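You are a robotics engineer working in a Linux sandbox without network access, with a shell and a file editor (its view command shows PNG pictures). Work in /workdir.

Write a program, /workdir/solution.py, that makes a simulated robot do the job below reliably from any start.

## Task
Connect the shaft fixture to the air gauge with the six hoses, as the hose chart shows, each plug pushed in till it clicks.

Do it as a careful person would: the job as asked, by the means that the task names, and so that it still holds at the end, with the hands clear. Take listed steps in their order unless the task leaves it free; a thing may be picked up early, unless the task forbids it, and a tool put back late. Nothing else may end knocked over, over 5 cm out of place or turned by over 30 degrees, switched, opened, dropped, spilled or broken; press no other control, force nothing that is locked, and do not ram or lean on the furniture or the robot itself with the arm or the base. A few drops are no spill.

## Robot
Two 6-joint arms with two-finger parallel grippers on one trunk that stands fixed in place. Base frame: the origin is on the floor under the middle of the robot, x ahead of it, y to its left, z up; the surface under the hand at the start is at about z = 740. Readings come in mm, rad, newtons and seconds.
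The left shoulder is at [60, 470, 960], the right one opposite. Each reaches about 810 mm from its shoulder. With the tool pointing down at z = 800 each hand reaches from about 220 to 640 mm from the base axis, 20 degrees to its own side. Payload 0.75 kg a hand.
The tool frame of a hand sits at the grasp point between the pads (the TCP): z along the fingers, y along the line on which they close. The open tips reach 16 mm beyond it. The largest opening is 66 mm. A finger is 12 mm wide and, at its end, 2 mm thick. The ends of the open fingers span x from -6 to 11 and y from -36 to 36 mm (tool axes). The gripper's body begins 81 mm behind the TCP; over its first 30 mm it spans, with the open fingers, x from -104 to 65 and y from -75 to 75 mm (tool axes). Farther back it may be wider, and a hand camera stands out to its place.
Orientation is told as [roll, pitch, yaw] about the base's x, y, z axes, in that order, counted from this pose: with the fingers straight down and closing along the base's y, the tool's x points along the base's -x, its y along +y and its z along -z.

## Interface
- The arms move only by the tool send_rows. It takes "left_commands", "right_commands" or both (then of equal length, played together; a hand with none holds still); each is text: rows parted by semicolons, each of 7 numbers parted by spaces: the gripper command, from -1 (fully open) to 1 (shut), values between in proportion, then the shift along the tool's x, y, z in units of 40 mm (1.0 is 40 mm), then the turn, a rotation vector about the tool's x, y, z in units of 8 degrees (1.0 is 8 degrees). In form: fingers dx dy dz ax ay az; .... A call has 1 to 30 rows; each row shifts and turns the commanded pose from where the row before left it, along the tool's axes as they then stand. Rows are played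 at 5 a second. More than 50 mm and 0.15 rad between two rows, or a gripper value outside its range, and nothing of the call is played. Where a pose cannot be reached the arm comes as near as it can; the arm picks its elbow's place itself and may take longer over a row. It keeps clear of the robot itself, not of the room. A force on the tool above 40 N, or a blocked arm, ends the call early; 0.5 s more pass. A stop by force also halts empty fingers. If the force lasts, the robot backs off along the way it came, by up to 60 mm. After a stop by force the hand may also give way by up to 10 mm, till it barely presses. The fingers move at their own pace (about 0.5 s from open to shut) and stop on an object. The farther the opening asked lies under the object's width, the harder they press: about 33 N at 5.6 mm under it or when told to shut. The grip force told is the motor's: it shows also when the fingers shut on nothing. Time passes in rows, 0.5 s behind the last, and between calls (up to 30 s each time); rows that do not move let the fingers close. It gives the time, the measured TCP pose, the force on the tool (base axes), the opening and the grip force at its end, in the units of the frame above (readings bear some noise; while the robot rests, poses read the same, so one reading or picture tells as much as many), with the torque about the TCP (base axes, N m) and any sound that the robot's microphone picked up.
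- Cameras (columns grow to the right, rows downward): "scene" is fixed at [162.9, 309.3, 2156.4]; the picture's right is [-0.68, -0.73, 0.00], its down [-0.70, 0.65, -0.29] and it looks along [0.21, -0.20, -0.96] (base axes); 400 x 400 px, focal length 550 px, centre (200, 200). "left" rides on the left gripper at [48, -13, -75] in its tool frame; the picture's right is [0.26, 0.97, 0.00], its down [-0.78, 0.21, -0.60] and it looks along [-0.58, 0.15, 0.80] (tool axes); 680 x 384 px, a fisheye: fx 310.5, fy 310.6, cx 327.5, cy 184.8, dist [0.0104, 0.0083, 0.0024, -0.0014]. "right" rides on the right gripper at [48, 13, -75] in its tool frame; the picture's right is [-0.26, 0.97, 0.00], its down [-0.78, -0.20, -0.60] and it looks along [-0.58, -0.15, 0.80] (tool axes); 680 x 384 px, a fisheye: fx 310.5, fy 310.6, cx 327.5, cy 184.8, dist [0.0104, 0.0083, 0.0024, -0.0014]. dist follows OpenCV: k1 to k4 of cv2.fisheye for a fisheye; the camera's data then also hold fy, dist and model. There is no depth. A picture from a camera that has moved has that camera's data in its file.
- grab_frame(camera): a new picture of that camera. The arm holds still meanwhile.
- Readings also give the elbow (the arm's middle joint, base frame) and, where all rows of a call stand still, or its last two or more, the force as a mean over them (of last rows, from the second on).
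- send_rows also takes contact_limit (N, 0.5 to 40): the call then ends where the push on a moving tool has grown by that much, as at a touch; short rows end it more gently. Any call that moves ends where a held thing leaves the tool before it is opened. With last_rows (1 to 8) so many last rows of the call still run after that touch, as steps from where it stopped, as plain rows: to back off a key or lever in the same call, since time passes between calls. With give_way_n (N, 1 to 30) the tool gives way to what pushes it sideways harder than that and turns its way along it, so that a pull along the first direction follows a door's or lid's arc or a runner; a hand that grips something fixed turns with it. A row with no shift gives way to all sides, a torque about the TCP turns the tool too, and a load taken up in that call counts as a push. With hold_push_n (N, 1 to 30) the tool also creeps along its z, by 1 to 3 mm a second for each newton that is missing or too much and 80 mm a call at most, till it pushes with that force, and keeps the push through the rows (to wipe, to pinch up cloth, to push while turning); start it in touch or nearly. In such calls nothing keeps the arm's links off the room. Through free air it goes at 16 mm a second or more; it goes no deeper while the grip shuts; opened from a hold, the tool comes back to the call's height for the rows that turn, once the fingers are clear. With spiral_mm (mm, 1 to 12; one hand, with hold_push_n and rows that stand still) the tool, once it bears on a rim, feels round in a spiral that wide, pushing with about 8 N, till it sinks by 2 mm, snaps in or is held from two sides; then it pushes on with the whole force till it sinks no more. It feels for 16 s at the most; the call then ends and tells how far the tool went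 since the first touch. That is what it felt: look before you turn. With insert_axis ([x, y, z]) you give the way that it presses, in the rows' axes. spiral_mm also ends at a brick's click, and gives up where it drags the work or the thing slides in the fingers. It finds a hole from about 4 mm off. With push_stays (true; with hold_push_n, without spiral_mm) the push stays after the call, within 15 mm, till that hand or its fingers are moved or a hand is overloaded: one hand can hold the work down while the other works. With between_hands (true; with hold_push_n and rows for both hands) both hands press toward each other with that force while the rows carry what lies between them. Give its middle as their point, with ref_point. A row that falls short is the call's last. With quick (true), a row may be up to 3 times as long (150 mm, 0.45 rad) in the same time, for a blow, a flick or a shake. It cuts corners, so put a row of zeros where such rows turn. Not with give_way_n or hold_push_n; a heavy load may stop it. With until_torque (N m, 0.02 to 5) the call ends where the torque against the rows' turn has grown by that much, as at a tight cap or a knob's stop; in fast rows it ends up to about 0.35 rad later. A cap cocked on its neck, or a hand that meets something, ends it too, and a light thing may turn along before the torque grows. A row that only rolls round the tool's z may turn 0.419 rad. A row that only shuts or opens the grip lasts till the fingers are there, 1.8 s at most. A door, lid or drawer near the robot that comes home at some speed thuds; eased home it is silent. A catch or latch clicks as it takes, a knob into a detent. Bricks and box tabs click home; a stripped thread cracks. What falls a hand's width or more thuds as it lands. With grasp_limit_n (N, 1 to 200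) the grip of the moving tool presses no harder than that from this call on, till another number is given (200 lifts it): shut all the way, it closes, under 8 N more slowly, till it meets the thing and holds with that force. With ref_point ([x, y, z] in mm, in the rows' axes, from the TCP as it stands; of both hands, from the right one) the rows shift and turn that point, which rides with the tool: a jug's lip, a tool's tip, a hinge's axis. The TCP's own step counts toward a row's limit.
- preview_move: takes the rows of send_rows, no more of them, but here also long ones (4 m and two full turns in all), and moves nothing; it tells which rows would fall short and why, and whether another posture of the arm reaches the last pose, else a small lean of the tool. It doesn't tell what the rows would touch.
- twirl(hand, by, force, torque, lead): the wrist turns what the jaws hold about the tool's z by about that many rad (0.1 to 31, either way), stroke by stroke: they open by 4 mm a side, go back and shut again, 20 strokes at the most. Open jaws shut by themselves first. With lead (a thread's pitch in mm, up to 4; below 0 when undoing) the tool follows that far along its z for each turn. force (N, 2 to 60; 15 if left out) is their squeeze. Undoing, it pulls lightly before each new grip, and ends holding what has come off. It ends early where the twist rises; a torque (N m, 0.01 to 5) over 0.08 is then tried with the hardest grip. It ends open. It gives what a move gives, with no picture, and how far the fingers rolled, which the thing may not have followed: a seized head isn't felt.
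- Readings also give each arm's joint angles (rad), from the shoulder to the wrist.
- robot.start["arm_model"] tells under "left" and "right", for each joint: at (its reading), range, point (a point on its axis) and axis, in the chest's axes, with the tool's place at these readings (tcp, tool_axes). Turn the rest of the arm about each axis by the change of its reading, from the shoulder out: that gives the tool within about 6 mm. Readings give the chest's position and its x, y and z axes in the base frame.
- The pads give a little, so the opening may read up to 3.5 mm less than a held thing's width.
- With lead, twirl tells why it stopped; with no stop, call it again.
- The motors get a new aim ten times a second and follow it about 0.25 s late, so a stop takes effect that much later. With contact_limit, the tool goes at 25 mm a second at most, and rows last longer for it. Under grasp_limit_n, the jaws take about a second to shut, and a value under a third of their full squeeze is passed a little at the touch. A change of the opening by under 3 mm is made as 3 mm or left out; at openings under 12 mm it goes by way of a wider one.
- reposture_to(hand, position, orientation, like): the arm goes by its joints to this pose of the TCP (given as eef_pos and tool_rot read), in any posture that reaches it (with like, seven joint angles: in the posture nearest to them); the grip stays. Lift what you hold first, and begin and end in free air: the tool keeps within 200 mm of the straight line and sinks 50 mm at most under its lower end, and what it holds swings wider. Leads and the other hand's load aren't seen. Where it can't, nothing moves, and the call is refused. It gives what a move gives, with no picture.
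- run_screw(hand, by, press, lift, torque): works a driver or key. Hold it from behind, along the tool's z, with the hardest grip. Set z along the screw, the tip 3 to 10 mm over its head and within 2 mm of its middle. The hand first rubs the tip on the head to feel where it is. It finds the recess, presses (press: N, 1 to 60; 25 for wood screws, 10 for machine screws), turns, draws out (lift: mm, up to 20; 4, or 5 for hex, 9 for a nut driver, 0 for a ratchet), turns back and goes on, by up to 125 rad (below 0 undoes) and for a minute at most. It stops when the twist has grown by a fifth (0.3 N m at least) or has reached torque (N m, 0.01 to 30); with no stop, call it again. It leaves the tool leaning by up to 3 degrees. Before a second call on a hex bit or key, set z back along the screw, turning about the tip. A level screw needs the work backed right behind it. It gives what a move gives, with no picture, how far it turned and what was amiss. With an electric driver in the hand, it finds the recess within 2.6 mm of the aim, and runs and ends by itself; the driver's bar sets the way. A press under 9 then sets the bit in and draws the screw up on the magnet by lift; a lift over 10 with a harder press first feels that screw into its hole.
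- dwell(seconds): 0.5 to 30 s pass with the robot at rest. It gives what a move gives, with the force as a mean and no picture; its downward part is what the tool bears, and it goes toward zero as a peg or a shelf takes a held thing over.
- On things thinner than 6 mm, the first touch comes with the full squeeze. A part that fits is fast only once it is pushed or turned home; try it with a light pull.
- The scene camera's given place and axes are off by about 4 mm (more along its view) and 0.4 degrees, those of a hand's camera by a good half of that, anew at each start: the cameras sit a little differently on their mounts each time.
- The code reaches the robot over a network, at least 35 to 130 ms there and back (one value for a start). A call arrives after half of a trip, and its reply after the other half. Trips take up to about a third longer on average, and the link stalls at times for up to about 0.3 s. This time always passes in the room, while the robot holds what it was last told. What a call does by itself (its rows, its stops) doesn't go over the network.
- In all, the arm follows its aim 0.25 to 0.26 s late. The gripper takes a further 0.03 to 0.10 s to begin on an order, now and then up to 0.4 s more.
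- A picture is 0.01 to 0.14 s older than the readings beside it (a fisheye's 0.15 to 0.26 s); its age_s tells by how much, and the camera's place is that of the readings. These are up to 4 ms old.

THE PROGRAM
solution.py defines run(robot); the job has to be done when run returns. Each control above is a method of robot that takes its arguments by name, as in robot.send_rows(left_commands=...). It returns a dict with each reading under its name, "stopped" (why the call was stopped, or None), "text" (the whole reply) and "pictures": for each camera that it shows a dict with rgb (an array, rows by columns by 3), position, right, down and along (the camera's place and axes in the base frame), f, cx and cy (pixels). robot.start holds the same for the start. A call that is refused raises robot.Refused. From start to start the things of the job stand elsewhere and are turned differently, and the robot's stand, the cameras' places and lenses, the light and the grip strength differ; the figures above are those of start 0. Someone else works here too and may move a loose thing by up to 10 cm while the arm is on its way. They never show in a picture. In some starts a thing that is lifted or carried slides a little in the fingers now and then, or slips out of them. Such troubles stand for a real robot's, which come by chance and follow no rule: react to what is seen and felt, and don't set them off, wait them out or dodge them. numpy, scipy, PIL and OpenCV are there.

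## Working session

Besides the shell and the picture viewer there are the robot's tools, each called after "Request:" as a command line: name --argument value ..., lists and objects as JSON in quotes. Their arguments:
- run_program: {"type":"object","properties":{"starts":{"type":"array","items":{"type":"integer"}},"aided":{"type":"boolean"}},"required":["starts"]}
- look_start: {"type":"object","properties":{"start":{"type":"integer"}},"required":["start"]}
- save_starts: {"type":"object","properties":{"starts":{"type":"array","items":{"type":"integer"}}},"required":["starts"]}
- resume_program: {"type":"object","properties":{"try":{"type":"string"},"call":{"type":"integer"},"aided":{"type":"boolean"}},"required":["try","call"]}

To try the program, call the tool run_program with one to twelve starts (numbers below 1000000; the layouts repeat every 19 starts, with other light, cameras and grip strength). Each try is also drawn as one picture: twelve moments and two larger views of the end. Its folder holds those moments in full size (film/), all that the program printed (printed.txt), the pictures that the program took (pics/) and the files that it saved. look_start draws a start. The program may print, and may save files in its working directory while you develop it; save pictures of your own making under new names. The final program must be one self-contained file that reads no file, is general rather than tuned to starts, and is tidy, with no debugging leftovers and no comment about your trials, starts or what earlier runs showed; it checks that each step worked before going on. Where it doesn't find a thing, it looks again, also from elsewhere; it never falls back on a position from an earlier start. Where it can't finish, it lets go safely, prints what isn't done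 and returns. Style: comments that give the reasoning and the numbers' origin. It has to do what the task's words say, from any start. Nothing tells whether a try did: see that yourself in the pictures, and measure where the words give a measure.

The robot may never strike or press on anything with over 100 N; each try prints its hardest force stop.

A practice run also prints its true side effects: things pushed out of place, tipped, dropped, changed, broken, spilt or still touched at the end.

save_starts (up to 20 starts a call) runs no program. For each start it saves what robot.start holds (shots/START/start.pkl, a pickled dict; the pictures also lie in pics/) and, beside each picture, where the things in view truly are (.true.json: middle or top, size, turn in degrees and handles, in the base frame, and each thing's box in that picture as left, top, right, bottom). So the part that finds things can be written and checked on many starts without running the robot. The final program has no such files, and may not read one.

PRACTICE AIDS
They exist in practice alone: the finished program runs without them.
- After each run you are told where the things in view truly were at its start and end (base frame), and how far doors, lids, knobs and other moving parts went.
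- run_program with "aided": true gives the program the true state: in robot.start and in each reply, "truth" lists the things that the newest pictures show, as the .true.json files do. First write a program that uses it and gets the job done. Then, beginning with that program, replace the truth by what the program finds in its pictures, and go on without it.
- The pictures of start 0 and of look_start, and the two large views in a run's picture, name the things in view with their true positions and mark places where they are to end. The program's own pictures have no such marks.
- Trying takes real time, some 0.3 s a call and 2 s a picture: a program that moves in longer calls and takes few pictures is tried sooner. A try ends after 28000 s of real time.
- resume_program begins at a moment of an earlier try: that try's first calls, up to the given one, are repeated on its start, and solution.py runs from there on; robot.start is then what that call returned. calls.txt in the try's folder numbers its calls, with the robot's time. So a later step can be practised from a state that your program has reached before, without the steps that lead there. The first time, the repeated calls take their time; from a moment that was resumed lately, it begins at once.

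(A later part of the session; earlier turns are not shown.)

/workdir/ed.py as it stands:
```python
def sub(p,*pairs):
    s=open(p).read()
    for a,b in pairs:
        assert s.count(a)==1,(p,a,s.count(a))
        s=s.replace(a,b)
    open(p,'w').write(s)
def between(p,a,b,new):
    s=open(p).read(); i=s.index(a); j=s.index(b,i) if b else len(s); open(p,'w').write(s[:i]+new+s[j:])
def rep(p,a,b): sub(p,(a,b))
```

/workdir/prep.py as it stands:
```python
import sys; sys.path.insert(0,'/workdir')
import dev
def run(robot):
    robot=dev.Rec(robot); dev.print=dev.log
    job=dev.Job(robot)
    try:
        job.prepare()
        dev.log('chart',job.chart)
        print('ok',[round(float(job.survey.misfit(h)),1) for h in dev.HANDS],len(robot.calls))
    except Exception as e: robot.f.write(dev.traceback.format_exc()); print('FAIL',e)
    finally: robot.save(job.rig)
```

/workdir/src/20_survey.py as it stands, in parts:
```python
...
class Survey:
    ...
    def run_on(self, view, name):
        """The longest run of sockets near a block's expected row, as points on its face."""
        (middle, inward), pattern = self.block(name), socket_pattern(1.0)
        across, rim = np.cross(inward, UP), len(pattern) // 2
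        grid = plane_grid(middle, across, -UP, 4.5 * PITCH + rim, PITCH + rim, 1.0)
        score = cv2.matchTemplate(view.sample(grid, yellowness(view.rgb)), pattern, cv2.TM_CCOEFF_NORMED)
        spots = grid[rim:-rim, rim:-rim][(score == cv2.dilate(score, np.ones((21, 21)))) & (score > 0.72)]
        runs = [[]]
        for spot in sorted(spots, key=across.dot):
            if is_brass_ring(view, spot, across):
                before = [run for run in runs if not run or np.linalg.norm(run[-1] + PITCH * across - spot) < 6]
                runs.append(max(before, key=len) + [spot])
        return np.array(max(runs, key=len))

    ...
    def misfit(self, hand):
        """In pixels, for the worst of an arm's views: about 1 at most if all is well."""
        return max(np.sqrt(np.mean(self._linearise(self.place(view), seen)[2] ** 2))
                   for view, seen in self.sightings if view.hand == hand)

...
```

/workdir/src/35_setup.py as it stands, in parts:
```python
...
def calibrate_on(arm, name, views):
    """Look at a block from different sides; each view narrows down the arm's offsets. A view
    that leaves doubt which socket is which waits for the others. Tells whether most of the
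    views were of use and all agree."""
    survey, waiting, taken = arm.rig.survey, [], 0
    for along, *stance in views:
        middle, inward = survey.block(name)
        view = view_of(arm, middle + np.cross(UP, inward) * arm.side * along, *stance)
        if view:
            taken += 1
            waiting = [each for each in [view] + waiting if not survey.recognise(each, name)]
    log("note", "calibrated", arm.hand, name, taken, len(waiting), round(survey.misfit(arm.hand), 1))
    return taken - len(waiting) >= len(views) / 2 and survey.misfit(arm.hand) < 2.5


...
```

View /workdir/v/a.png

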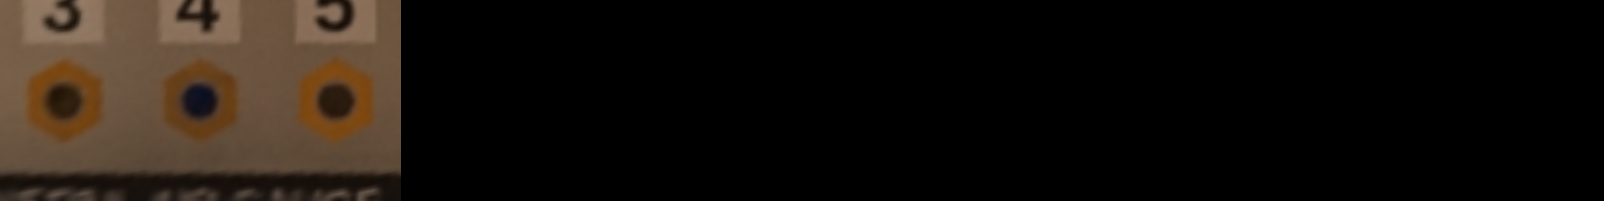

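```bash
cd /workdir && python - <<'EOF'
from ed import *
sub('src/20_survey.py',("& (score > 0.72)]","& (score > 0.62)]"),
('''"""In pixels, for the worst of an arm's views: about 1 at most if all is well."""''','''"""In pixels, for the worst of an arm's views: 2 at most if all is well, 30 if its sockets are misnumbered."""'''))
sub('src/35_setup.py',("survey.misfit(arm.hand) < 2.5","survey.misfit(arm.hand) < 5"))
EOF
export OMP_NUM_THREADS=1; cd runs; ls -d 049* 050* > /tmp/l; cd ..; xargs -P2 -n1 python t85.py < /tmp/l | awk '{n+=$2; a+=$4; b+=$6} NF>6{print} END{print n,a,b}'; cp prep.py solution.py
```

```text
049_start300 left fixture [ 3.44  0.12 -0.8  -0.43  1.27  0.38] wait 1 misfit 0.5 [0, 48] [0] [1, 1094] [0, 910, 3715, 8330] [1, 1699, 6558, 13574] [1, 2361]
049_start300 left fixture [-0.87  0.04 -1.06  0.32 -5.34 -0.31] wait 1 misfit 0.5 [1, 66] [1] [1, 1108] [0, 911, 3716, 8331] [1, 1699, 6560, 13575] [1, 2361]
049_start300 left fixture [-0.29  0.9  -0.9  -0.87 -0.07  2.61] wait 1 misfit 0.4 [1, 62] [1] [1, 1123] [0, 912, 3719, 8338] [1, 1701, 6566, 13588] [2, 2370]
049_start300 right fixture [-0.15 -0.47  0.44  1.97  1.75  2.78] wait 1 misfit 0.4 [42, 2] [0] [6999, 3020, 719, 1] [12864, 6115, 1553, 0] [2336, 1]
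049_start300 right fixture [-3.18  0.49 -0.38 -0.86 -1.97  5.77] wait 1 misfit 0.3 [60, 3] [1] [7125, 3098, 754, 0] [12866, 6119, 1555, 0] [2328, 0]
049_start300 right fixture [ 1.35  0.74 -0.02  0.91  3.44 -1.89] wait 1 misfit 0.3 [59, 0] [0] [7127, 3098, 754, 0] [12856, 6114, 1554, 0] [2352, 1]
049_start300 right fixture [ 4.2   0.33  0.13  3.83  1.13 -3.32] wait 1 misfit 0.3 [58, 1] [0] [7149, 3113, 762, 1] [12854, 6112, 1553, 0] [2332, 0]
049_start300 right fixture [-0.2  -0.5   0.58  0.2  -7.   -5.32] wait 1 misfit 0.4 [88, 10] [1] [7004, 3022, 720, 1] [12863, 6114, 1553, 0] [2335, 1]
049_start300 right fixture [ 0.36 -0.25 -0.08 -7.   -3.52  4.17] wait 1 misfit 0.3 [69, 2] [1] [7062, 3060, 738, 1] [12871, 6120, 1554, 0] [2309, 0]
049_start300 right fixture [-0.38 -0.36  0.83 -2.69  0.86  0.4 ] wait 1 misfit 0.4 [61, 0] [1] [6962, 2998, 710, 1] [12869, 6115, 1552, 0] [2337, 1]
049_start300 right fixture [-1.7  -0.28  0.64  1.05 -0.19  4.33] wait 1 misfit 0.4 [50, 2] [1] [6997, 3020, 719, 1] [12873, 6118, 1554, 0] [2337, 1]
049_start300 right fixture [-1.92  0.12 -0.72 -0.52  4.78  4.94] wait 1 misfit 0.3 [40, 7] [0] [7204, 3148, 778, 0] [12857, 6116, 1554, 0] [2328, 0]
049_start300 right fixture [ 2.54  0.02 -0.02  2.03 -4.41  0.49] wait 1 misfit 0.3 [61, 0] [0] [7144, 3111, 762, 1] [12860, 6115, 1553, 0] [2332, 0]
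049_start300 right fixture [ 0.63 -0.1  -0.35 -0.49 -2.66  0.38] wait 1 misfit 0.3 [57, 0] [0] [7130, 3102, 756, 0] [12858, 6116, 1554, 0] [2352, 1]
049_start300 right fixture [ 0.94  0.35 -0.45 -2.37 -1.08 -3.03] wait 1 misfit 0.3 [71, 2] [0] [7165, 3121, 764, 0] [12853, 6114, 1554, 0] [2352, 1]
049_start300 right fixture [-0.64 -1.17 -0.3  -0.18 -0.24  0.16] wait 1 misfit 0.4 [36, 3] [0] [7134, 3107, 760, 1] [12855, 6113, 1553, 0] [2336, 1]
049_start300 right fixture [ 1.74 -0.01 -0.24  2.08  1.52  1.05] wait 1 misfit 0.3 [44, 1] [0] [7148, 3113, 762, 1] [12858, 6114, 1553, 0] [2352, 1]
049_start300 right fixture [ 0.64  0.25  0.24  0.78 -3.08  1.53] wait 1 misfit 0.3 [64, 1] [1] [7067, 3062, 738, 1] [12867, 6118, 1554, 0] [2332, 0]
049_start302 left fixture [-0.05 -0.43 -1.12 -0.64 -1.42  5.64] wait 1 misfit 0.5 [3, 37] [0] [1, 979, 3869] [0, 943, 3868, 8760] [0, 1659, 6432, 13309] [1, 2362]
049_start302 left fixture [ 2.75  0.39  1.12  5.    1.54 -6.79] wait 1 misfit 0.6 [5, 61] [0] [1, 901, 3719] [0, 953, 3885, 8783] [1, 1654, 6413, 13278] [2, 2360]
049_start302 left fixture [-1.85  0.06 -0.63  3.31 -1.01  0.33] wait 1 misfit 0.5 [0, 42] [0] [0, 954, 3820] [0, 955, 3894, 8800] [0, 1658, 6428, 13301] [1, 2362]
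049_start302 left fixture [-1.28  1.05 -0.42  1.71  5.14  3.1 ] wait 1 misfit 0.5 [5, 54] [0] [1, 965, 3843] [0, 955, 3895, 8803] [0, 1659, 6432, 13308] [1, 2362]
049_start302 left fixture [-2.18  0.35 -0.55  3.41 -0.93 -3.14] wait 1 misfit 0.5 [2, 49] [0] [1, 966, 3845] [1, 994, 3972, 8915] [0, 1658, 6427, 13299] [1, 2362]
049_start302 left fixture [-0.08  0.45 -0.05 -2.77  0.31  1.82] wait 1 misfit 0.5 [2, 66] [0] [0, 947, 3808] [0, 942, 3865, 8754] [0, 1657, 6426, 13301] [1, 2361]
049_start302 left fixture [-0.34  0.93 -0.59 -0.04 -0.71 -1.03] wait 1 misfit 0.5 [1, 64] [0] [1, 981, 3875] [1, 995, 3973, 8917] [0, 1659, 6430, 13304] [1, 2362]
049_start302 left fixture [ 1.69 -0.97  0.15  0.67 -0.53 -7.  ] wait 1 misfit 0.6 [8, 46] [0] [1, 954, 3821] [0, 953, 3887, 8785] [1, 1659, 6425, 13295] [1, 2363]
049_start302 left fixture [-3.6  -0.71  0.39 -0.42 -2.5  -4.79] wait 1 misfit 0.6 [4, 55] [0] [1, 940, 3796] [0, 940, 3860, 8743] [1, 1654, 6415, 13280] [1, 2363]
049_start302 left fixture [-2.8  -1.34 -0.07 -0.58 -2.88  2.27] wait 1 misfit 0.6 [2, 34] [0] [1, 953, 3820] [0, 940, 3859, 8741] [1, 1655, 6419, 13288] [1, 2363]
049_start302 left fixture [-0.12 -0.49 -0.79 -0.18 -2.36  3.84] wait 1 misfit 0.5 [1, 40] [0] [0, 957, 3826] [0, 942, 3867, 8756] [0, 1658, 6428, 13301] [1, 2361]
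049_start302 left fixture [-0.92 -1.18  0.05 -2.83 -3.63  2.78] wait 1 misfit 0.6 [0, 45] [0] [1, 954, 3822] [0, 940, 3858, 8740] [1, 1655, 6418, 13289] [1, 2363]
049_start302 left fixture [-2.99 -0.29 -0.48 -2.38  1.42  3.69] wait 1 misfit 0.5 [2, 46] [0] [0, 946, 3804] [0, 942, 3865, 8752] [0, 1657, 6427, 13302] [1, 2361]
049_start302 left fixture [ 0.25  0.48 -0.35 -4.13 -4.58  3.26] wait 1 misfit 0.5 [4, 79] [0] [0, 947, 3808] [0, 942, 3866, 8756] [0, 1658, 6430, 13306] [1, 2361]
049_start302 left fixture [ 0.03 -0.21 -0.18  2.87  0.71  0.13] wait 1 misfit 0.5 [1, 39] [0] [0, 946, 3807] [0, 942, 3865, 8753] [0, 1656, 6423, 13293] [1, 2364]
049_start87 left fixture [ 0.95 -0.09  0.25  5.06 -2.18 -1.93] wait 1 misfit 0.4 [2, 52] [1] [1, 1043] [0, 964, 3950, 8909] [0, 1643, 6362, 13155] [2, 2347]
049_start87 left fixture [ 1.61  0.02  0.82 -3.37 -2.72  0.09] wait 1 misfit 0.5 [4, 86] [1] [1, 1048] [0, 962, 3946, 8902] [0, 1613, 6298, 13061] [2, 2346]
049_start87 left fixture [-0.96  1.21  0.04 -3.69  1.9  -4.45] wait 1 misfit 0.5 [5, 93] [0] [1, 1072] [1, 954, 3916, 8846] [0, 1643, 6365, 13155] [1, 2376]
049_start87 left fixture [ 1.4  -0.26 -0.39 -1.09 -4.36 -2.79] wait 1 misfit 0.4 [3, 65] [0] [1, 1069] [0, 959, 3927, 8863] [0, 1642, 6362, 13148] [1, 2353]
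049_start87 left fixture [-2.15  0.49  0.46 -3.83 -2.36 -0.18] wait 1 misfit 0.4 [5, 95] [1] [1, 1044] [0, 961, 3943, 8898] [0, 1644, 6365, 13162] [1, 2377]
049_start87 left fixture [ 2.17 -0.02 -0.04 -0.96 -3.98 -0.18] wait 1 misfit 0.4 [1, 71] [0] [1, 1053] [0, 964, 3950, 8910] [0, 1644, 6366, 13163] [1, 2355]
049_start87 left fixture [ 0.37 -0.26  0.13  3.28 -2.26  2.24] wait 1 misfit 0.4 [0, 52] [0] [1, 1036] [0, 958, 3924, 8857] [0, 1641, 6362, 13151] [1, 2353]
049_start87 left fixture [ 1.79  0.05 -0.84  5.98 -1.34  3.12] wait 1 misfit 0.5 [3, 40] [1] [1, 1090] [0, 963, 3950, 8911] [0, 1646, 6370, 13168] [0, 2353]
049_start87 left fixture [-0.09 -0.3  -0.16  0.61  6.91  4.5 ] wait 1 misfit 0.4 [10, 48] [1] [0, 1065] [0, 964, 3950, 8911] [0, 1615, 6304, 13069] [0, 2333]
049_start87 left fixture [-0.59  0.18 -0.55 -2.97  2.44  0.39] wait 1 misfit 0.5 [1, 61] [0] [1, 1084] [0, 958, 3924, 8857] [0, 1643, 6366, 13157] [0, 2351]
049_start87 left fixture [-0.72  0.07 -0.02 -3.47 -1.21 -0.85] wait 1 misfit 0.4 [1, 75] [0] [0, 1066] [0, 964, 3951, 8912] [0, 1644, 6366, 13162] [1, 2355]
049_start87 left fixture [-0.92 -0.46  0.21 -1.23  1.74 -6.63] wait 1 misfit 0.4 [3, 56] [1] [1, 1036] [0, 958, 3924, 8857] [0, 1640, 6356, 13138] [2, 2344]
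049_start87 left fixture [-4.2   0.62  0.19 -3.61  2.38 -0.8 ] wait 1 misfit 0.4 [3, 81] [1] [1, 1036] [0, 959, 3927, 8862] [0, 1642, 6364, 13154] [1, 2353]
049_start87 left fixture [ 1.42  0.27 -1.12 -0.76  3.66  6.19] wait 1 misfit 0.5 [8, 56] [0] [3, 1093] [1, 954, 3918, 8848] [0, 1645, 6373, 13169] [0, 2329]
049_start87 left fixture [-1.09  0.43 -0.01 -2.25 -2.28  0.83] wait 1 misfit 0.5 [2, 82] [0] [0, 1080] [1, 960, 3943, 8899] [0, 1645, 6368, 13166] [1, 2355]
050_start300 left fixture [-0.55 -0.61 -0.03 -0.08 -0.25 -2.32] wait 1 misfit 0.3 [2, 55] [0] [1, 1081] [0, 921, 3754, 8400] [0, 1647, 6445, 13436] [1, 2354]
050_start300 left fixture [-1.92 -0.51  0.12 -0.94 -2.3  -2.74] wait 1 misfit 0.2 [2, 69] [0] [1, 1085] [0, 921, 3753, 8398] [0, 1646, 6444, 13435] [1, 2353]
050_start300 left fixture [ 1.41  0.06  0.36  0.86 -5.67  0.27] wait 1 misfit 0.2 [1, 79] [1] [1, 1063] [0, 921, 3753, 8398] [0, 1647, 6444, 13436] [1, 2352]
050_start300 left fixture [ 0.84  0.2   0.21 -0.15 -3.19 -6.28] wait 1 misfit 0.2 [9, 109] [0] [0, 1078] [0, 921, 3755, 8401] [0, 1647, 6444, 13434] [1, 2354]
050_start300 left fixture [1.56 0.66 0.2  0.88 1.06 2.31] wait 1 misfit 0.2 [1, 60] [0] [0, 1078] [0, 922, 3756, 8405] [0, 1648, 6450, 13448] [1, 2354]
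050_start300 left fixture [ 3.38 -0.51  0.14 -2.85  0.81 -0.13] wait 1 misfit 0.2 [0, 53] [0] [1, 1085] [0, 921, 3753, 8398] [0, 1647, 6445, 13438] [1, 2353]
050_start300 left fixture [-3.67  0.65  0.21  0.91  3.13  1.74] wait 1 misfit 0.2 [1, 56] [0] [0, 1078] [0, 922, 3756, 8405] [0, 1648, 6451, 13449] [1, 2354]
050_start300 left fixture [ 2.2   0.4  -0.13 -2.34  5.27 -1.44] wait 1 misfit 0.2 [0, 57] [0] [0, 1090] [0, 922, 3758, 8409] [0, 1649, 6453, 13451] [1, 2355]
050_start300 left fixture [ 1.93  0.95 -0.01 -0.39 -3.96 -4.96] wait 1 misfit 0.2 [9, 122] [1] [0, 1091] [0, 922, 3758, 8408] [0, 1649, 6450, 13446] [1, 2354]
050_start300 left fixture [ 2.33 -0.61 -0.06 -2.26 -0.28  0.66] wait 1 misfit 0.2 [0, 49] [0] [1, 1081] [0, 921, 3754, 8400] [0, 1647, 6446, 13440] [1, 2353]
050_start300 left fixture [ 0.52 -0.46 -0.51  4.37 -2.23  3.44] wait 1 misfit 0.2 [3, 34] [0] [0, 1077] [0, 922, 3757, 8407] [0, 1649, 6452, 13451] [1, 2354]
050_start306 left fixture [-1.82 -0.38 -0.15 -7.    6.8  -4.16] wait 1 misfit 0.6 [0] [3] [0, 1155] [0, 1007, 4113, 9254] [0, 1735, 6698, 13784] [0, 2506]
050_start306 left fixture [ 2.64  0.16 -0.1  -0.5  -2.55 -1.87] wait 1 misfit 0.6 [2] [2] [0, 1155] [0, 1005, 4110, 9250] [0, 1736, 6700, 13790] [0, 2506]
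050_start306 left fixture [-1.45  1.4  -0.14  2.46  4.25  4.76] wait 1 misfit 0.6 [10] [2] [1, 1152] [0, 1006, 4115, 9260] [0, 1739, 6710, 13807] [1, 2503]
050_start306 left fixture [ 0.28  0.78 -0.34 -3.34  3.37 -1.47] wait 1 misfit 0.6 [2] [2] [1, 1163] [0, 1006, 4115, 9259] [0, 1738, 6706, 13800] [0, 2507]
050_start306 left fixture [-0.36  0.56  0.05  0.61  1.33  2.36] wait 1 misfit 0.6 [2] [2] [0, 1155] [0, 1005, 4111, 9250] [0, 1736, 6702, 13795] [0, 2506]
050_start306 left fixture [ 3.64  1.15  0.73 -3.14  1.99  4.24] wait 1 misfit 0.6 [13] [1] [0, 1157] [0, 1004, 4107, 9243] [0, 1736, 6701, 13795] [0, 2505]
050_start306 left fixture [ 0.11 -0.03  0.08 -1.72  0.79  0.66] wait 1 misfit 0.6 [1] [2] [0, 1156] [0, 1004, 4108, 9245] [0, 1735, 6698, 13788] [0, 2505]
050_start306 left fixture [ 2.39  0.07  0.48  2.52 -2.21  6.28] wait 1 misfit 0.6 [4] [1] [1, 1116] [0, 1004, 4105, 9239] [0, 1735, 6697, 13790] [0, 2504]
050_start306 left fixture [ 1.85  0.11 -0.22  4.36  1.49  1.88] wait 1 misfit 0.6 [2] [3] [0, 1155] [0, 1005, 4112, 9252] [0, 1737, 6702, 13794] [0, 2506]
050_start306 left fixture [ 0.85 -0.37 -0.1   0.04  5.84 -0.63] wait 1 misfit 0.6 [2] [3] [0, 1155] [0, 1007, 4113, 9253] [0, 1736, 6698, 13787] [0, 2506]
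050_start306 left fixture [-0.1   1.26  0.84 -0.22  1.81  7.  ] wait 1 misfit 0.6 [17] [1] [0, 1132] [0, 1004, 4106, 9242] [0, 1736, 6701, 13796] [0, 2504]
050_start306 left fixture [-0.73 -0.21 -0.2  -5.1  -6.01 -0.68] wait 1 misfit 0.6 [5] [2] [0, 1156] [0, 1005, 4109, 9246] [0, 1736, 6700, 13790] [0, 2505]
050_start306 left fixture [-1.65  0.96 -0.1   0.51  0.76 -2.66] wait 1 misfit 0.6 [2] [2] [1, 1152] [0, 1006, 4113, 9256] [0, 1737, 6703, 13795] [0, 2507]
050_start306 left fixture [ 0.72  0.56  0.15  1.69  4.87 -0.88] wait 1 misfit 0.6 [1] [3] [0, 1155] [0, 1005, 4111, 9251] [0, 1736, 6700, 13791] [0, 2506]
050_start306 left fixture [ 1.07  0.26  0.33 -0.07  1.04 -1.66] wait 1 misfit 0.6 [1] [2] [0, 1156] [0, 1004, 4108, 9244] [0, 1735, 6696, 13785] [0, 2505]
050_start307 left fixture [-0.4   0.49  0.19 -0.77 -3.32 -4.08] wait 1 misfit 0.5 [6, 103] [0] [0, 1078] [0, 913, 3720, 8376] [1, 1709, 6618, 13722] [0, 2354]
050_start307 left fixture [ 2.17  0.78 -1.12  1.67 -4.44 -2.31] wait 1 misfit 0.5 [4, 82] [1] [1, 1133] [0, 932, 3763, 8444] [1, 1713, 6634, 13750] [0, 2357]
050_start307 left fixture [ 3.06  0.93  0.51 -2.63  2.09  4.53] wait 1 misfit 0.4 [6, 75] [0] [1, 1064] [0, 901, 3696, 8339] [0, 1676, 6560, 13650] [0, 2354]
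050_start307 left fixture [ 4.2   0.29 -0.42  2.87  1.95  1.51] wait 1 misfit 0.5 [1, 46] [0] [0, 1076] [0, 902, 3701, 8347] [0, 1678, 6564, 13652] [0, 2356]
050_start307 left fixture [ 0.15 -0.49  0.52  4.36 -3.74  1.26] wait 1 misfit 0.5 [0, 54] [0] [1, 1036] [0, 900, 3691, 8328] [0, 1673, 6548, 13624] [0, 2353]
050_start307 left fixture [ 4.2   1.4  -0.56  1.47  1.72  0.28] wait 1 misfit 0.5 [1, 71] [0] [1, 1134] [0, 904, 3705, 8356] [1, 1713, 6633, 13749] [0, 2356]
050_start307 left fixture [-0.85 -1.27 -0.63 -2.9   1.48  1.53] wait 1 misfit 0.5 [5, 30] [0] [0, 1076] [0, 901, 3696, 8337] [0, 1676, 6557, 13640] [0, 2355]
050_start307 left fixture [ 0.72 -0.32 -0.48  3.83 -1.01 -2.39] wait 1 misfit 0.5 [3, 53] [1] [0, 1076] [0, 913, 3722, 8380] [1, 1710, 6621, 13727] [0, 2355]
050_start307 left fixture [ 0.36  0.2  -0.16 -3.75 -1.55 -0.24] wait 1 misfit 0.5 [1, 75] [0] [0, 1077] [0, 902, 3697, 8341] [0, 1676, 6559, 13644] [0, 2355]
050_start307 left fixture [ 2.71  1.4  -0.28  0.44  2.06  0.48] wait 1 misfit 0.5 [2, 76] [0] [1, 1106] [0, 903, 3702, 8352] [1, 1712, 6630, 13746] [0, 2356]
050_start307 left fixture [ 2.38  0.78  0.46 -2.25 -1.83 -2.21] wait 1 misfit 0.5 [5, 103] [0] [0, 1069] [0, 901, 3695, 8337] [0, 1675, 6555, 13638] [0, 2354]
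050_start307 left fixture [-0.74 -0.21  0.44  0.76 -2.95  6.83] wait 1 misfit 0.5 [3, 51] [0] [1, 1036] [0, 900, 3692, 8330] [0, 1674, 6554, 13638] [0, 2353]
050_start307 left fixture [-3.2   1.13  0.36  2.81 -4.23  2.54] wait 1 misfit 0.4 [3, 89] [0] [0, 1069] [0, 900, 3695, 8337] [0, 1676, 6561, 13649] [0, 2354]
050_start307 left fixture [-1.1   0.48 -0.56  0.99  0.41 -3.82] wait 1 misfit 0.5 [2, 71] [0] [1, 1105] [0, 914, 3725, 8386] [1, 1711, 6625, 13734] [0, 2356]
050_start307 left fixture [ 1.76  0.67 -1.12  7.   -6.87 -6.76] wait 1 misfit 0.6 [16, 109] [1] [1, 1133] [1, 953, 3804, 8502] [1, 1713, 6630, 13740] [0, 2357]
050_start307 right gauge [ 0.21 -0.37  0.31  7.    7.    6.2 ] wait 5 misfit 0.4 [109, 53, 48, 143] [109, 53, 48, 143] [432, 228, 73, 53] [109, 53, 48, 143] [159, 73, 30, 30] [432, 228, 73, 53]
050_start309 left fixture [-3.    0.7  -0.33 -5.43 -7.    0.14] wait 1 misfit 0.4 [8, 103] [0] [1, 940, 3753] [0, 893, 3668, 8307] [0, 1584, 6184, 12878] [0, 2280]
050_start309 left fixture [-0.25 -0.51  0.52 -5.49 -1.73  4.  ] wait 1 misfit 0.4 [2, 65] [0] [1, 927, 3726] [0, 890, 3656, 8282] [0, 1579, 6168, 12852] [0, 2276]
050_start309 left fixture [-0.91  0.41 -1.12 -1.05  1.68  2.4 ] wait 1 misfit 0.4 [2, 47] [0] [2, 975, 3817] [0, 894, 3671, 8314] [0, 1618, 6251, 12973] [0, 2281]
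050_start309 left fixture [ 3.16  0.91 -0.19  1.72  4.48  3.65] wait 1 misfit 0.4 [5, 55] [0] [1, 939, 3750] [0, 893, 3668, 8307] [0, 1584, 6185, 12881] [0, 2280]
050_start309 left fixture [ 2.13 -0.06 -0.33  5.24  4.82  7.  ] wait 1 misfit 0.4 [14, 32] [0] [0, 928, 3725] [0, 893, 3667, 8304] [0, 1584, 6184, 12879] [0, 2280]
050_start309 left fixture [ 3.28 -0.52 -0.27 -3.28  2.37 -1.03] wait 1 misfit 0.4 [0, 46] [0] [0, 930, 3730] [0, 892, 3663, 8296] [0, 1582, 6175, 12862] [0, 2279]
050_start309 left fixture [-2.4   0.58 -0.1   1.62 -3.12  3.14] wait 1 misfit 0.4 [1, 64] [0] [0, 920, 3712] [0, 893, 3666, 8303] [0, 1583, 6182, 12874] [0, 2279]
050_start309 left fixture [ 0.47  0.79 -0.2  -4.81  2.15  5.43] wait 1 misfit 0.3 [8, 74] [0] [0, 928, 3728] [0, 893, 3666, 8303] [0, 1584, 6186, 12884] [0, 2279]
050_start309 left fixture [-0.27  0.85 -1.09  2.48 -0.37  0.42] wait 1 misfit 0.4 [0, 52] [0] [2, 976, 3819] [0, 895, 3674, 8319] [0, 1618, 6253, 12977] [0, 2282]
050_start309 left fixture [ 0.37  0.65 -0.01  6.19 -7.   -5.56] wait 1 misfit 0.5 [13, 91] [0] [0, 928, 3728] [0, 905, 3690, 8341] [0, 1614, 6235, 12943] [0, 2279]
050_start309 left fixture [-3.    0.56  0.09 -1.84 -2.86  0.69] wait 1 misfit 0.4 [3, 79] [0] [0, 920, 3712] [0, 892, 3664, 8298] [0, 1582, 6178, 12867] [0, 2278]
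050_start309 left fixture [ 1.58  0.37  0.13 -0.68 -2.    4.6 ] wait 1 misfit 0.3 [3, 65] [0] [0, 920, 3711] [0, 892, 3662, 8294] [0, 1582, 6176, 12867] [0, 2278]
050_start309 left fixture [ 0.11 -0.05 -0.39  4.85  0.4  -1.2 ] wait 1 misfit 0.4 [2, 40] [0] [1, 938, 3746] [0, 893, 3666, 8302] [0, 1583, 6179, 12867] [0, 2280]
050_start309 left fixture [-1.53  0.09 -0.18 -3.4  -0.67  1.9 ] wait 1 misfit 0.4 [1, 61] [0] [0, 931, 3734] [0, 893, 3666, 8302] [0, 1583, 6180, 12872] [0, 2279]
050_start309 left fixture [-0.2  -0.89 -0.58 -3.08  5.25  4.67] wait 1 misfit 0.4 [9, 32] [0] [0, 930, 3728] [0, 892, 3664, 8298] [0, 1583, 6180, 12872] [0, 2279]
050_start311 left fixture [ 0.83  0.47  0.03  2.92 -0.69 -2.16] wait 1 misfit 0.3 [1] [0] [0, 1166] [0, 1014, 4145, 9342] [0, 1761, 6786, 13947] [0, 2509]
050_start311 left fixture [ 2.65 -0.5   0.31  3.07 -1.83  4.97] wait 1 misfit 0.4 [2] [0] [1, 1160] [0, 1012, 4138, 9329] [0, 1759, 6782, 13942] [0, 2508]
050_start311 left fixture [-1.39 -0.56 -0.32  1.   -0.12 -5.45] wait 1 misfit 0.3 [5] [0] [0, 1177] [0, 1014, 4145, 9342] [0, 1760, 6783, 13938] [0, 2510]
050_start311 left fixture [ 0.54  0.34 -0.55 -1.76  3.35  0.75] wait 1 misfit 0.4 [1] [0] [1, 1206] [0, 1015, 4148, 9348] [0, 1762, 6792, 13956] [1, 2506]
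050_start311 left fixture [ 0.08  1.38 -0.17 -0.17 -3.2   2.39] wait 1 misfit 0.4 [5] [0] [1, 1208] [0, 1015, 4148, 9349] [0, 1763, 6796, 13965] [1, 2506]
050_start311 left fixture [ 3.86  0.14  0.09 -1.18  1.39  0.1 ] wait 1 misfit 0.3 [0] [0] [1, 1165] [0, 1014, 4143, 9338] [0, 1760, 6785, 13945] [0, 2509]
050_start311 left fixture [ 1.99 -0.19 -0.28 -2.53  0.73 -2.01] wait 1 misfit 0.3 [0] [0] [0, 1177] [0, 1014, 4145, 9342] [0, 1761, 6787, 13946] [0, 2510]
050_start311 left fixture [ 0.59  0.06  0.3   4.06 -2.2   1.97] wait 1 misfit 0.4 [0] [0] [1, 1173] [0, 1013, 4141, 9334] [0, 1760, 6783, 13943] [0, 2508]
050_start311 left fixture [ 0.07 -0.37 -0.45 -2.98 -0.93  3.31] wait 1 misfit 0.3 [1] [0] [0, 1177] [0, 1014, 4144, 9341] [0, 1762, 6790, 13954] [1, 2506]
050_start311 left fixture [ 1.2   1.4  -0.92  7.    1.42 -0.3 ] wait 1 misfit 0.5 [0] [0] [2, 1228] [0, 1017, 4155, 9362] [0, 1765, 6800, 13966] [1, 2508]
050_start311 left fixture [ 0.44 -0.41 -0.59 -2.53  5.1  -0.25] wait 1 misfit 0.3 [2] [0] [1, 1191] [0, 1014, 4146, 9345] [0, 1762, 6790, 13952] [1, 2506]
050_start311 left fixture [ 1.   -1.14  0.19 -1.06 -3.63  4.65] wait 1 misfit 0.5 [1] [0] [1, 1160] [0, 1012, 4137, 9327] [0, 1758, 6780, 13939] [0, 2507]
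050_start311 left fixture [-0.37 -0.32  0.36 -0.91  3.28 -1.84] wait 1 misfit 0.4 [0] [0] [1, 1172] [0, 1013, 4140, 9333] [0, 1759, 6780, 13936] [0, 2508]
050_start311 left fixture [ 1.35 -0.   -0.02  1.02  1.59  1.95] wait 1 misfit 0.3 [1] [0] [1, 1164] [0, 1014, 4143, 9338] [0, 1760, 6786, 13948] [1, 2505]
050_start311 left fixture [-0.06 -0.89  0.27  4.94 -1.39 -0.24] wait 1 misfit 0.4 [4] [0] [1, 1160] [0, 1012, 4139, 9330] [0, 1758, 6779, 13935] [0, 2508]
050_start312 left fixture [ 1.37 -0.47  0.57  0.35 -1.68  0.04] wait 1 misfit 0.6 [0, 56] [1] [1, 957, 3830] [0, 951, 3841, 8608] [0, 1648, 6440, 13403] [1, 2340]
050_start312 left fixture [-0.28  0.85  0.98 -6.03 -1.84  3.18] wait 1 misfit 0.6 [10, 103] [1] [1, 934, 3786] [0, 933, 3805, 8555] [0, 1649, 6446, 13415] [0, 2337]
050_start312 left fixture [ 4.2   0.39 -0.28 -2.92  1.5   2.57] wait 1 misfit 0.3 [2, 56] [1] [0, 973, 3865] [0, 953, 3849, 8625] [0, 1653, 6457, 13432] [0, 2340]
050_start312 left fixture [ 0.08 -0.96  0.17  1.47 -2.84 -5.3 ] wait 1 misfit 0.5 [8, 66] [1] [1, 956, 3827] [1, 972, 3883, 8668] [0, 1648, 6440, 13401] [1, 2341]
050_start312 left fixture [-3.29 -0.07 -0.29 -4.32  5.38  2.4 ] wait 1 misfit 0.3 [3, 43] [1] [0, 959, 3835] [0, 953, 3848, 8623] [0, 1652, 6456, 13431] [0, 2340]
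050_start312 left fixture [ 0.42 -0.52  0.19  1.56 -0.52 -2.36] wait 1 misfit 0.5 [2, 53] [1] [1, 956, 3828] [0, 952, 3844, 8614] [0, 1649, 6444, 13408] [1, 2342]
050_start312 left fixture [ 4.2  -0.23 -0.92 -3.04  0.47  3.96] wait 1 misfit 0.3 [2, 39] [1] [1, 988, 3892] [1, 975, 3894, 8689] [0, 1654, 6462, 13441] [0, 2341]
050_start312 left fixture [-2.36  0.11 -0.5   3.03 -2.45  0.58] wait 1 misfit 0.3 [1, 53] [1] [0, 973, 3863] [1, 975, 3892, 8685] [0, 1653, 6456, 13428] [0, 2340]
050_start312 left fixture [ 4.2  -0.22  1.12 -3.17  2.89  3.41] wait 1 misfit 0.7 [3, 55] [1] [1, 903, 3722] [0, 933, 3803, 8549] [0, 1647, 6436, 13397] [1, 2339]
050_start312 left fixture [ 4.2  -0.1   0.13  2.74 -1.09  3.86] wait 1 misfit 0.4 [1, 44] [0] [0, 953, 3822] [0, 952, 3845, 8616] [0, 1650, 6448, 13418] [1, 2342]
050_start312 left fixture [-2.   -0.98 -0.69  2.99  2.67 -3.1 ] wait 1 misfit 0.4 [8, 34] [1] [0, 972, 3858] [1, 975, 3891, 8684] [0, 1652, 6452, 13420] [1, 2344]
050_start312 left fixture [ 0.57 -0.59 -0.45  1.57  0.34 -0.64] wait 1 misfit 0.3 [3, 39] [1] [0, 958, 3833] [1, 974, 3890, 8681] [0, 1652, 6452, 13423] [1, 2343]
050_start312 left fixture [ 1.22  1.4   0.68 -2.01  1.84  2.24] wait 1 misfit 0.4 [8, 90] [1] [1, 958, 3835] [0, 952, 3846, 8619] [0, 1651, 6453, 13427] [0, 2339]
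050_start312 left fixture [ 1.8   1.4  -0.87 -3.02  0.53 -0.26] wait 1 misfit 0.4 [3, 81] [0] [2, 1008, 3934] [1, 977, 3900, 8701] [0, 1657, 6470, 13452] [0, 2342]
050_start312 left fixture [ 1.51 -0.66  0.82 -0.14 -0.6  -5.14] wait 1 misfit 0.7 [4, 74] [1] [1, 902, 3719] [0, 950, 3838, 8601] [0, 1646, 6433, 13389] [2, 2334]
050_start92 left fixture [-4.2  -0.66 -0.7  -4.38 -1.35  3.58] wait 1 misfit 0.4 [1, 43] [1] [0, 1081] [1, 908, 3705, 8309] [0, 1638, 6405, 13323] [0, 2319]
050_start92 left fixture [-1.45 -0.02 -0.13 -0.68 -1.28  4.6 ] wait 1 misfit 0.4 [2, 50] [0] [0, 1069] [1, 907, 3703, 8304] [0, 1637, 6400, 13315] [0, 2318]
050_start92 left fixture [ 1.25 -0.13 -0.73 -2.74 -1.38 -1.26] wait 1 misfit 0.4 [1, 60] [1] [1, 1085] [1, 909, 3708, 8314] [0, 1639, 6407, 13324] [0, 2320]
050_start92 left fixture [-0.11  0.24 -0.41  4.58 -1.76  1.8 ] wait 1 misfit 0.4 [0, 48] [0] [0, 1081] [1, 908, 3707, 8312] [0, 1639, 6405, 13322] [0, 2320]
050_start92 left fixture [-0.15 -0.96 -0.15  0.35  6.91  6.56] wait 1 misfit 0.4 [16, 19] [14] [0, 947] [0, 1067] [1, 907, 3701, 8300] [0, 1636, 6396, 13308]
050_start92 left fixture [ 0.53  0.14 -0.01  2.07 -1.66 -3.17] wait 1 misfit 0.4 [3, 72] [1] [0, 1068] [1, 907, 3702, 8301] [0, 1636, 6395, 13303] [0, 2318]
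050_start92 left fixture [ 4.2  -0.7  -1.12  1.85  2.69 -2.58] wait 1 misfit 0.5 [6, 34] [1] [1, 1113] [1, 909, 3711, 8320] [0, 1640, 6409, 13327] [0, 2322]
050_start92 left fixture [-1.18 -0.26  0.3   1.17 -0.61 -1.45] wait 1 misfit 0.4 [1, 60] [1] [0, 1068] [1, 906, 3698, 8293] [0, 1634, 6389, 13293] [0, 2317]
050_start92 left fixture [-1.    0.44  0.22  1.48  2.15  1.08] wait 1 misfit 0.4 [1, 56] [1] [0, 1069] [1, 907, 3702, 8302] [0, 1636, 6397, 13308] [0, 2318]
050_start92 left fixture [ 0.23  0.43 -0.61  0.27 -2.31  2.03] wait 1 misfit 0.4 [0, 60] [0] [1, 1077] [1, 909, 3710, 8318] [0, 1640, 6411, 13333] [0, 2320]
050_start92 left fixture [ 0.76  0.48 -0.75  2.78  1.23  5.7 ] wait 1 misfit 0.4 [5, 39] [0] [1, 1087] [1, 910, 3712, 8324] [0, 1642, 6416, 13343] [0, 2321]
050_start92 left fixture [-1.72  0.27 -0.84 -1.32 -0.89  3.19] wait 1 misfit 0.4 [1, 52] [0] [1, 1100] [1, 910, 3712, 8322] [0, 1641, 6414, 13338] [0, 2321]
050_start92 left fixture [-0.27  1.4  -0.23 -0.67 -2.9   2.38] wait 1 misfit 0.3 [5, 90] [0] [1, 1078] [0, 903, 3699, 8301] [0, 1640, 6411, 13334] [0, 2320]
050_start92 left fixture [-1.34  0.09 -0.46 -4.42 -3.52 -1.78] wait 1 misfit 0.4 [3, 84] [0] [0, 1081] [1, 908, 3705, 8309] [0, 1638, 6402, 13316] [0, 2319]
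050_start92 left fixture [ 1.91 -0.77  1.12  5.03  5.41 -0.31] wait 1 misfit 0.4 [3, 32] [1] [1, 1023] [1, 903, 3688, 8274] [0, 1629, 6372, 13264] [0, 2317]
645 0 151.25
```

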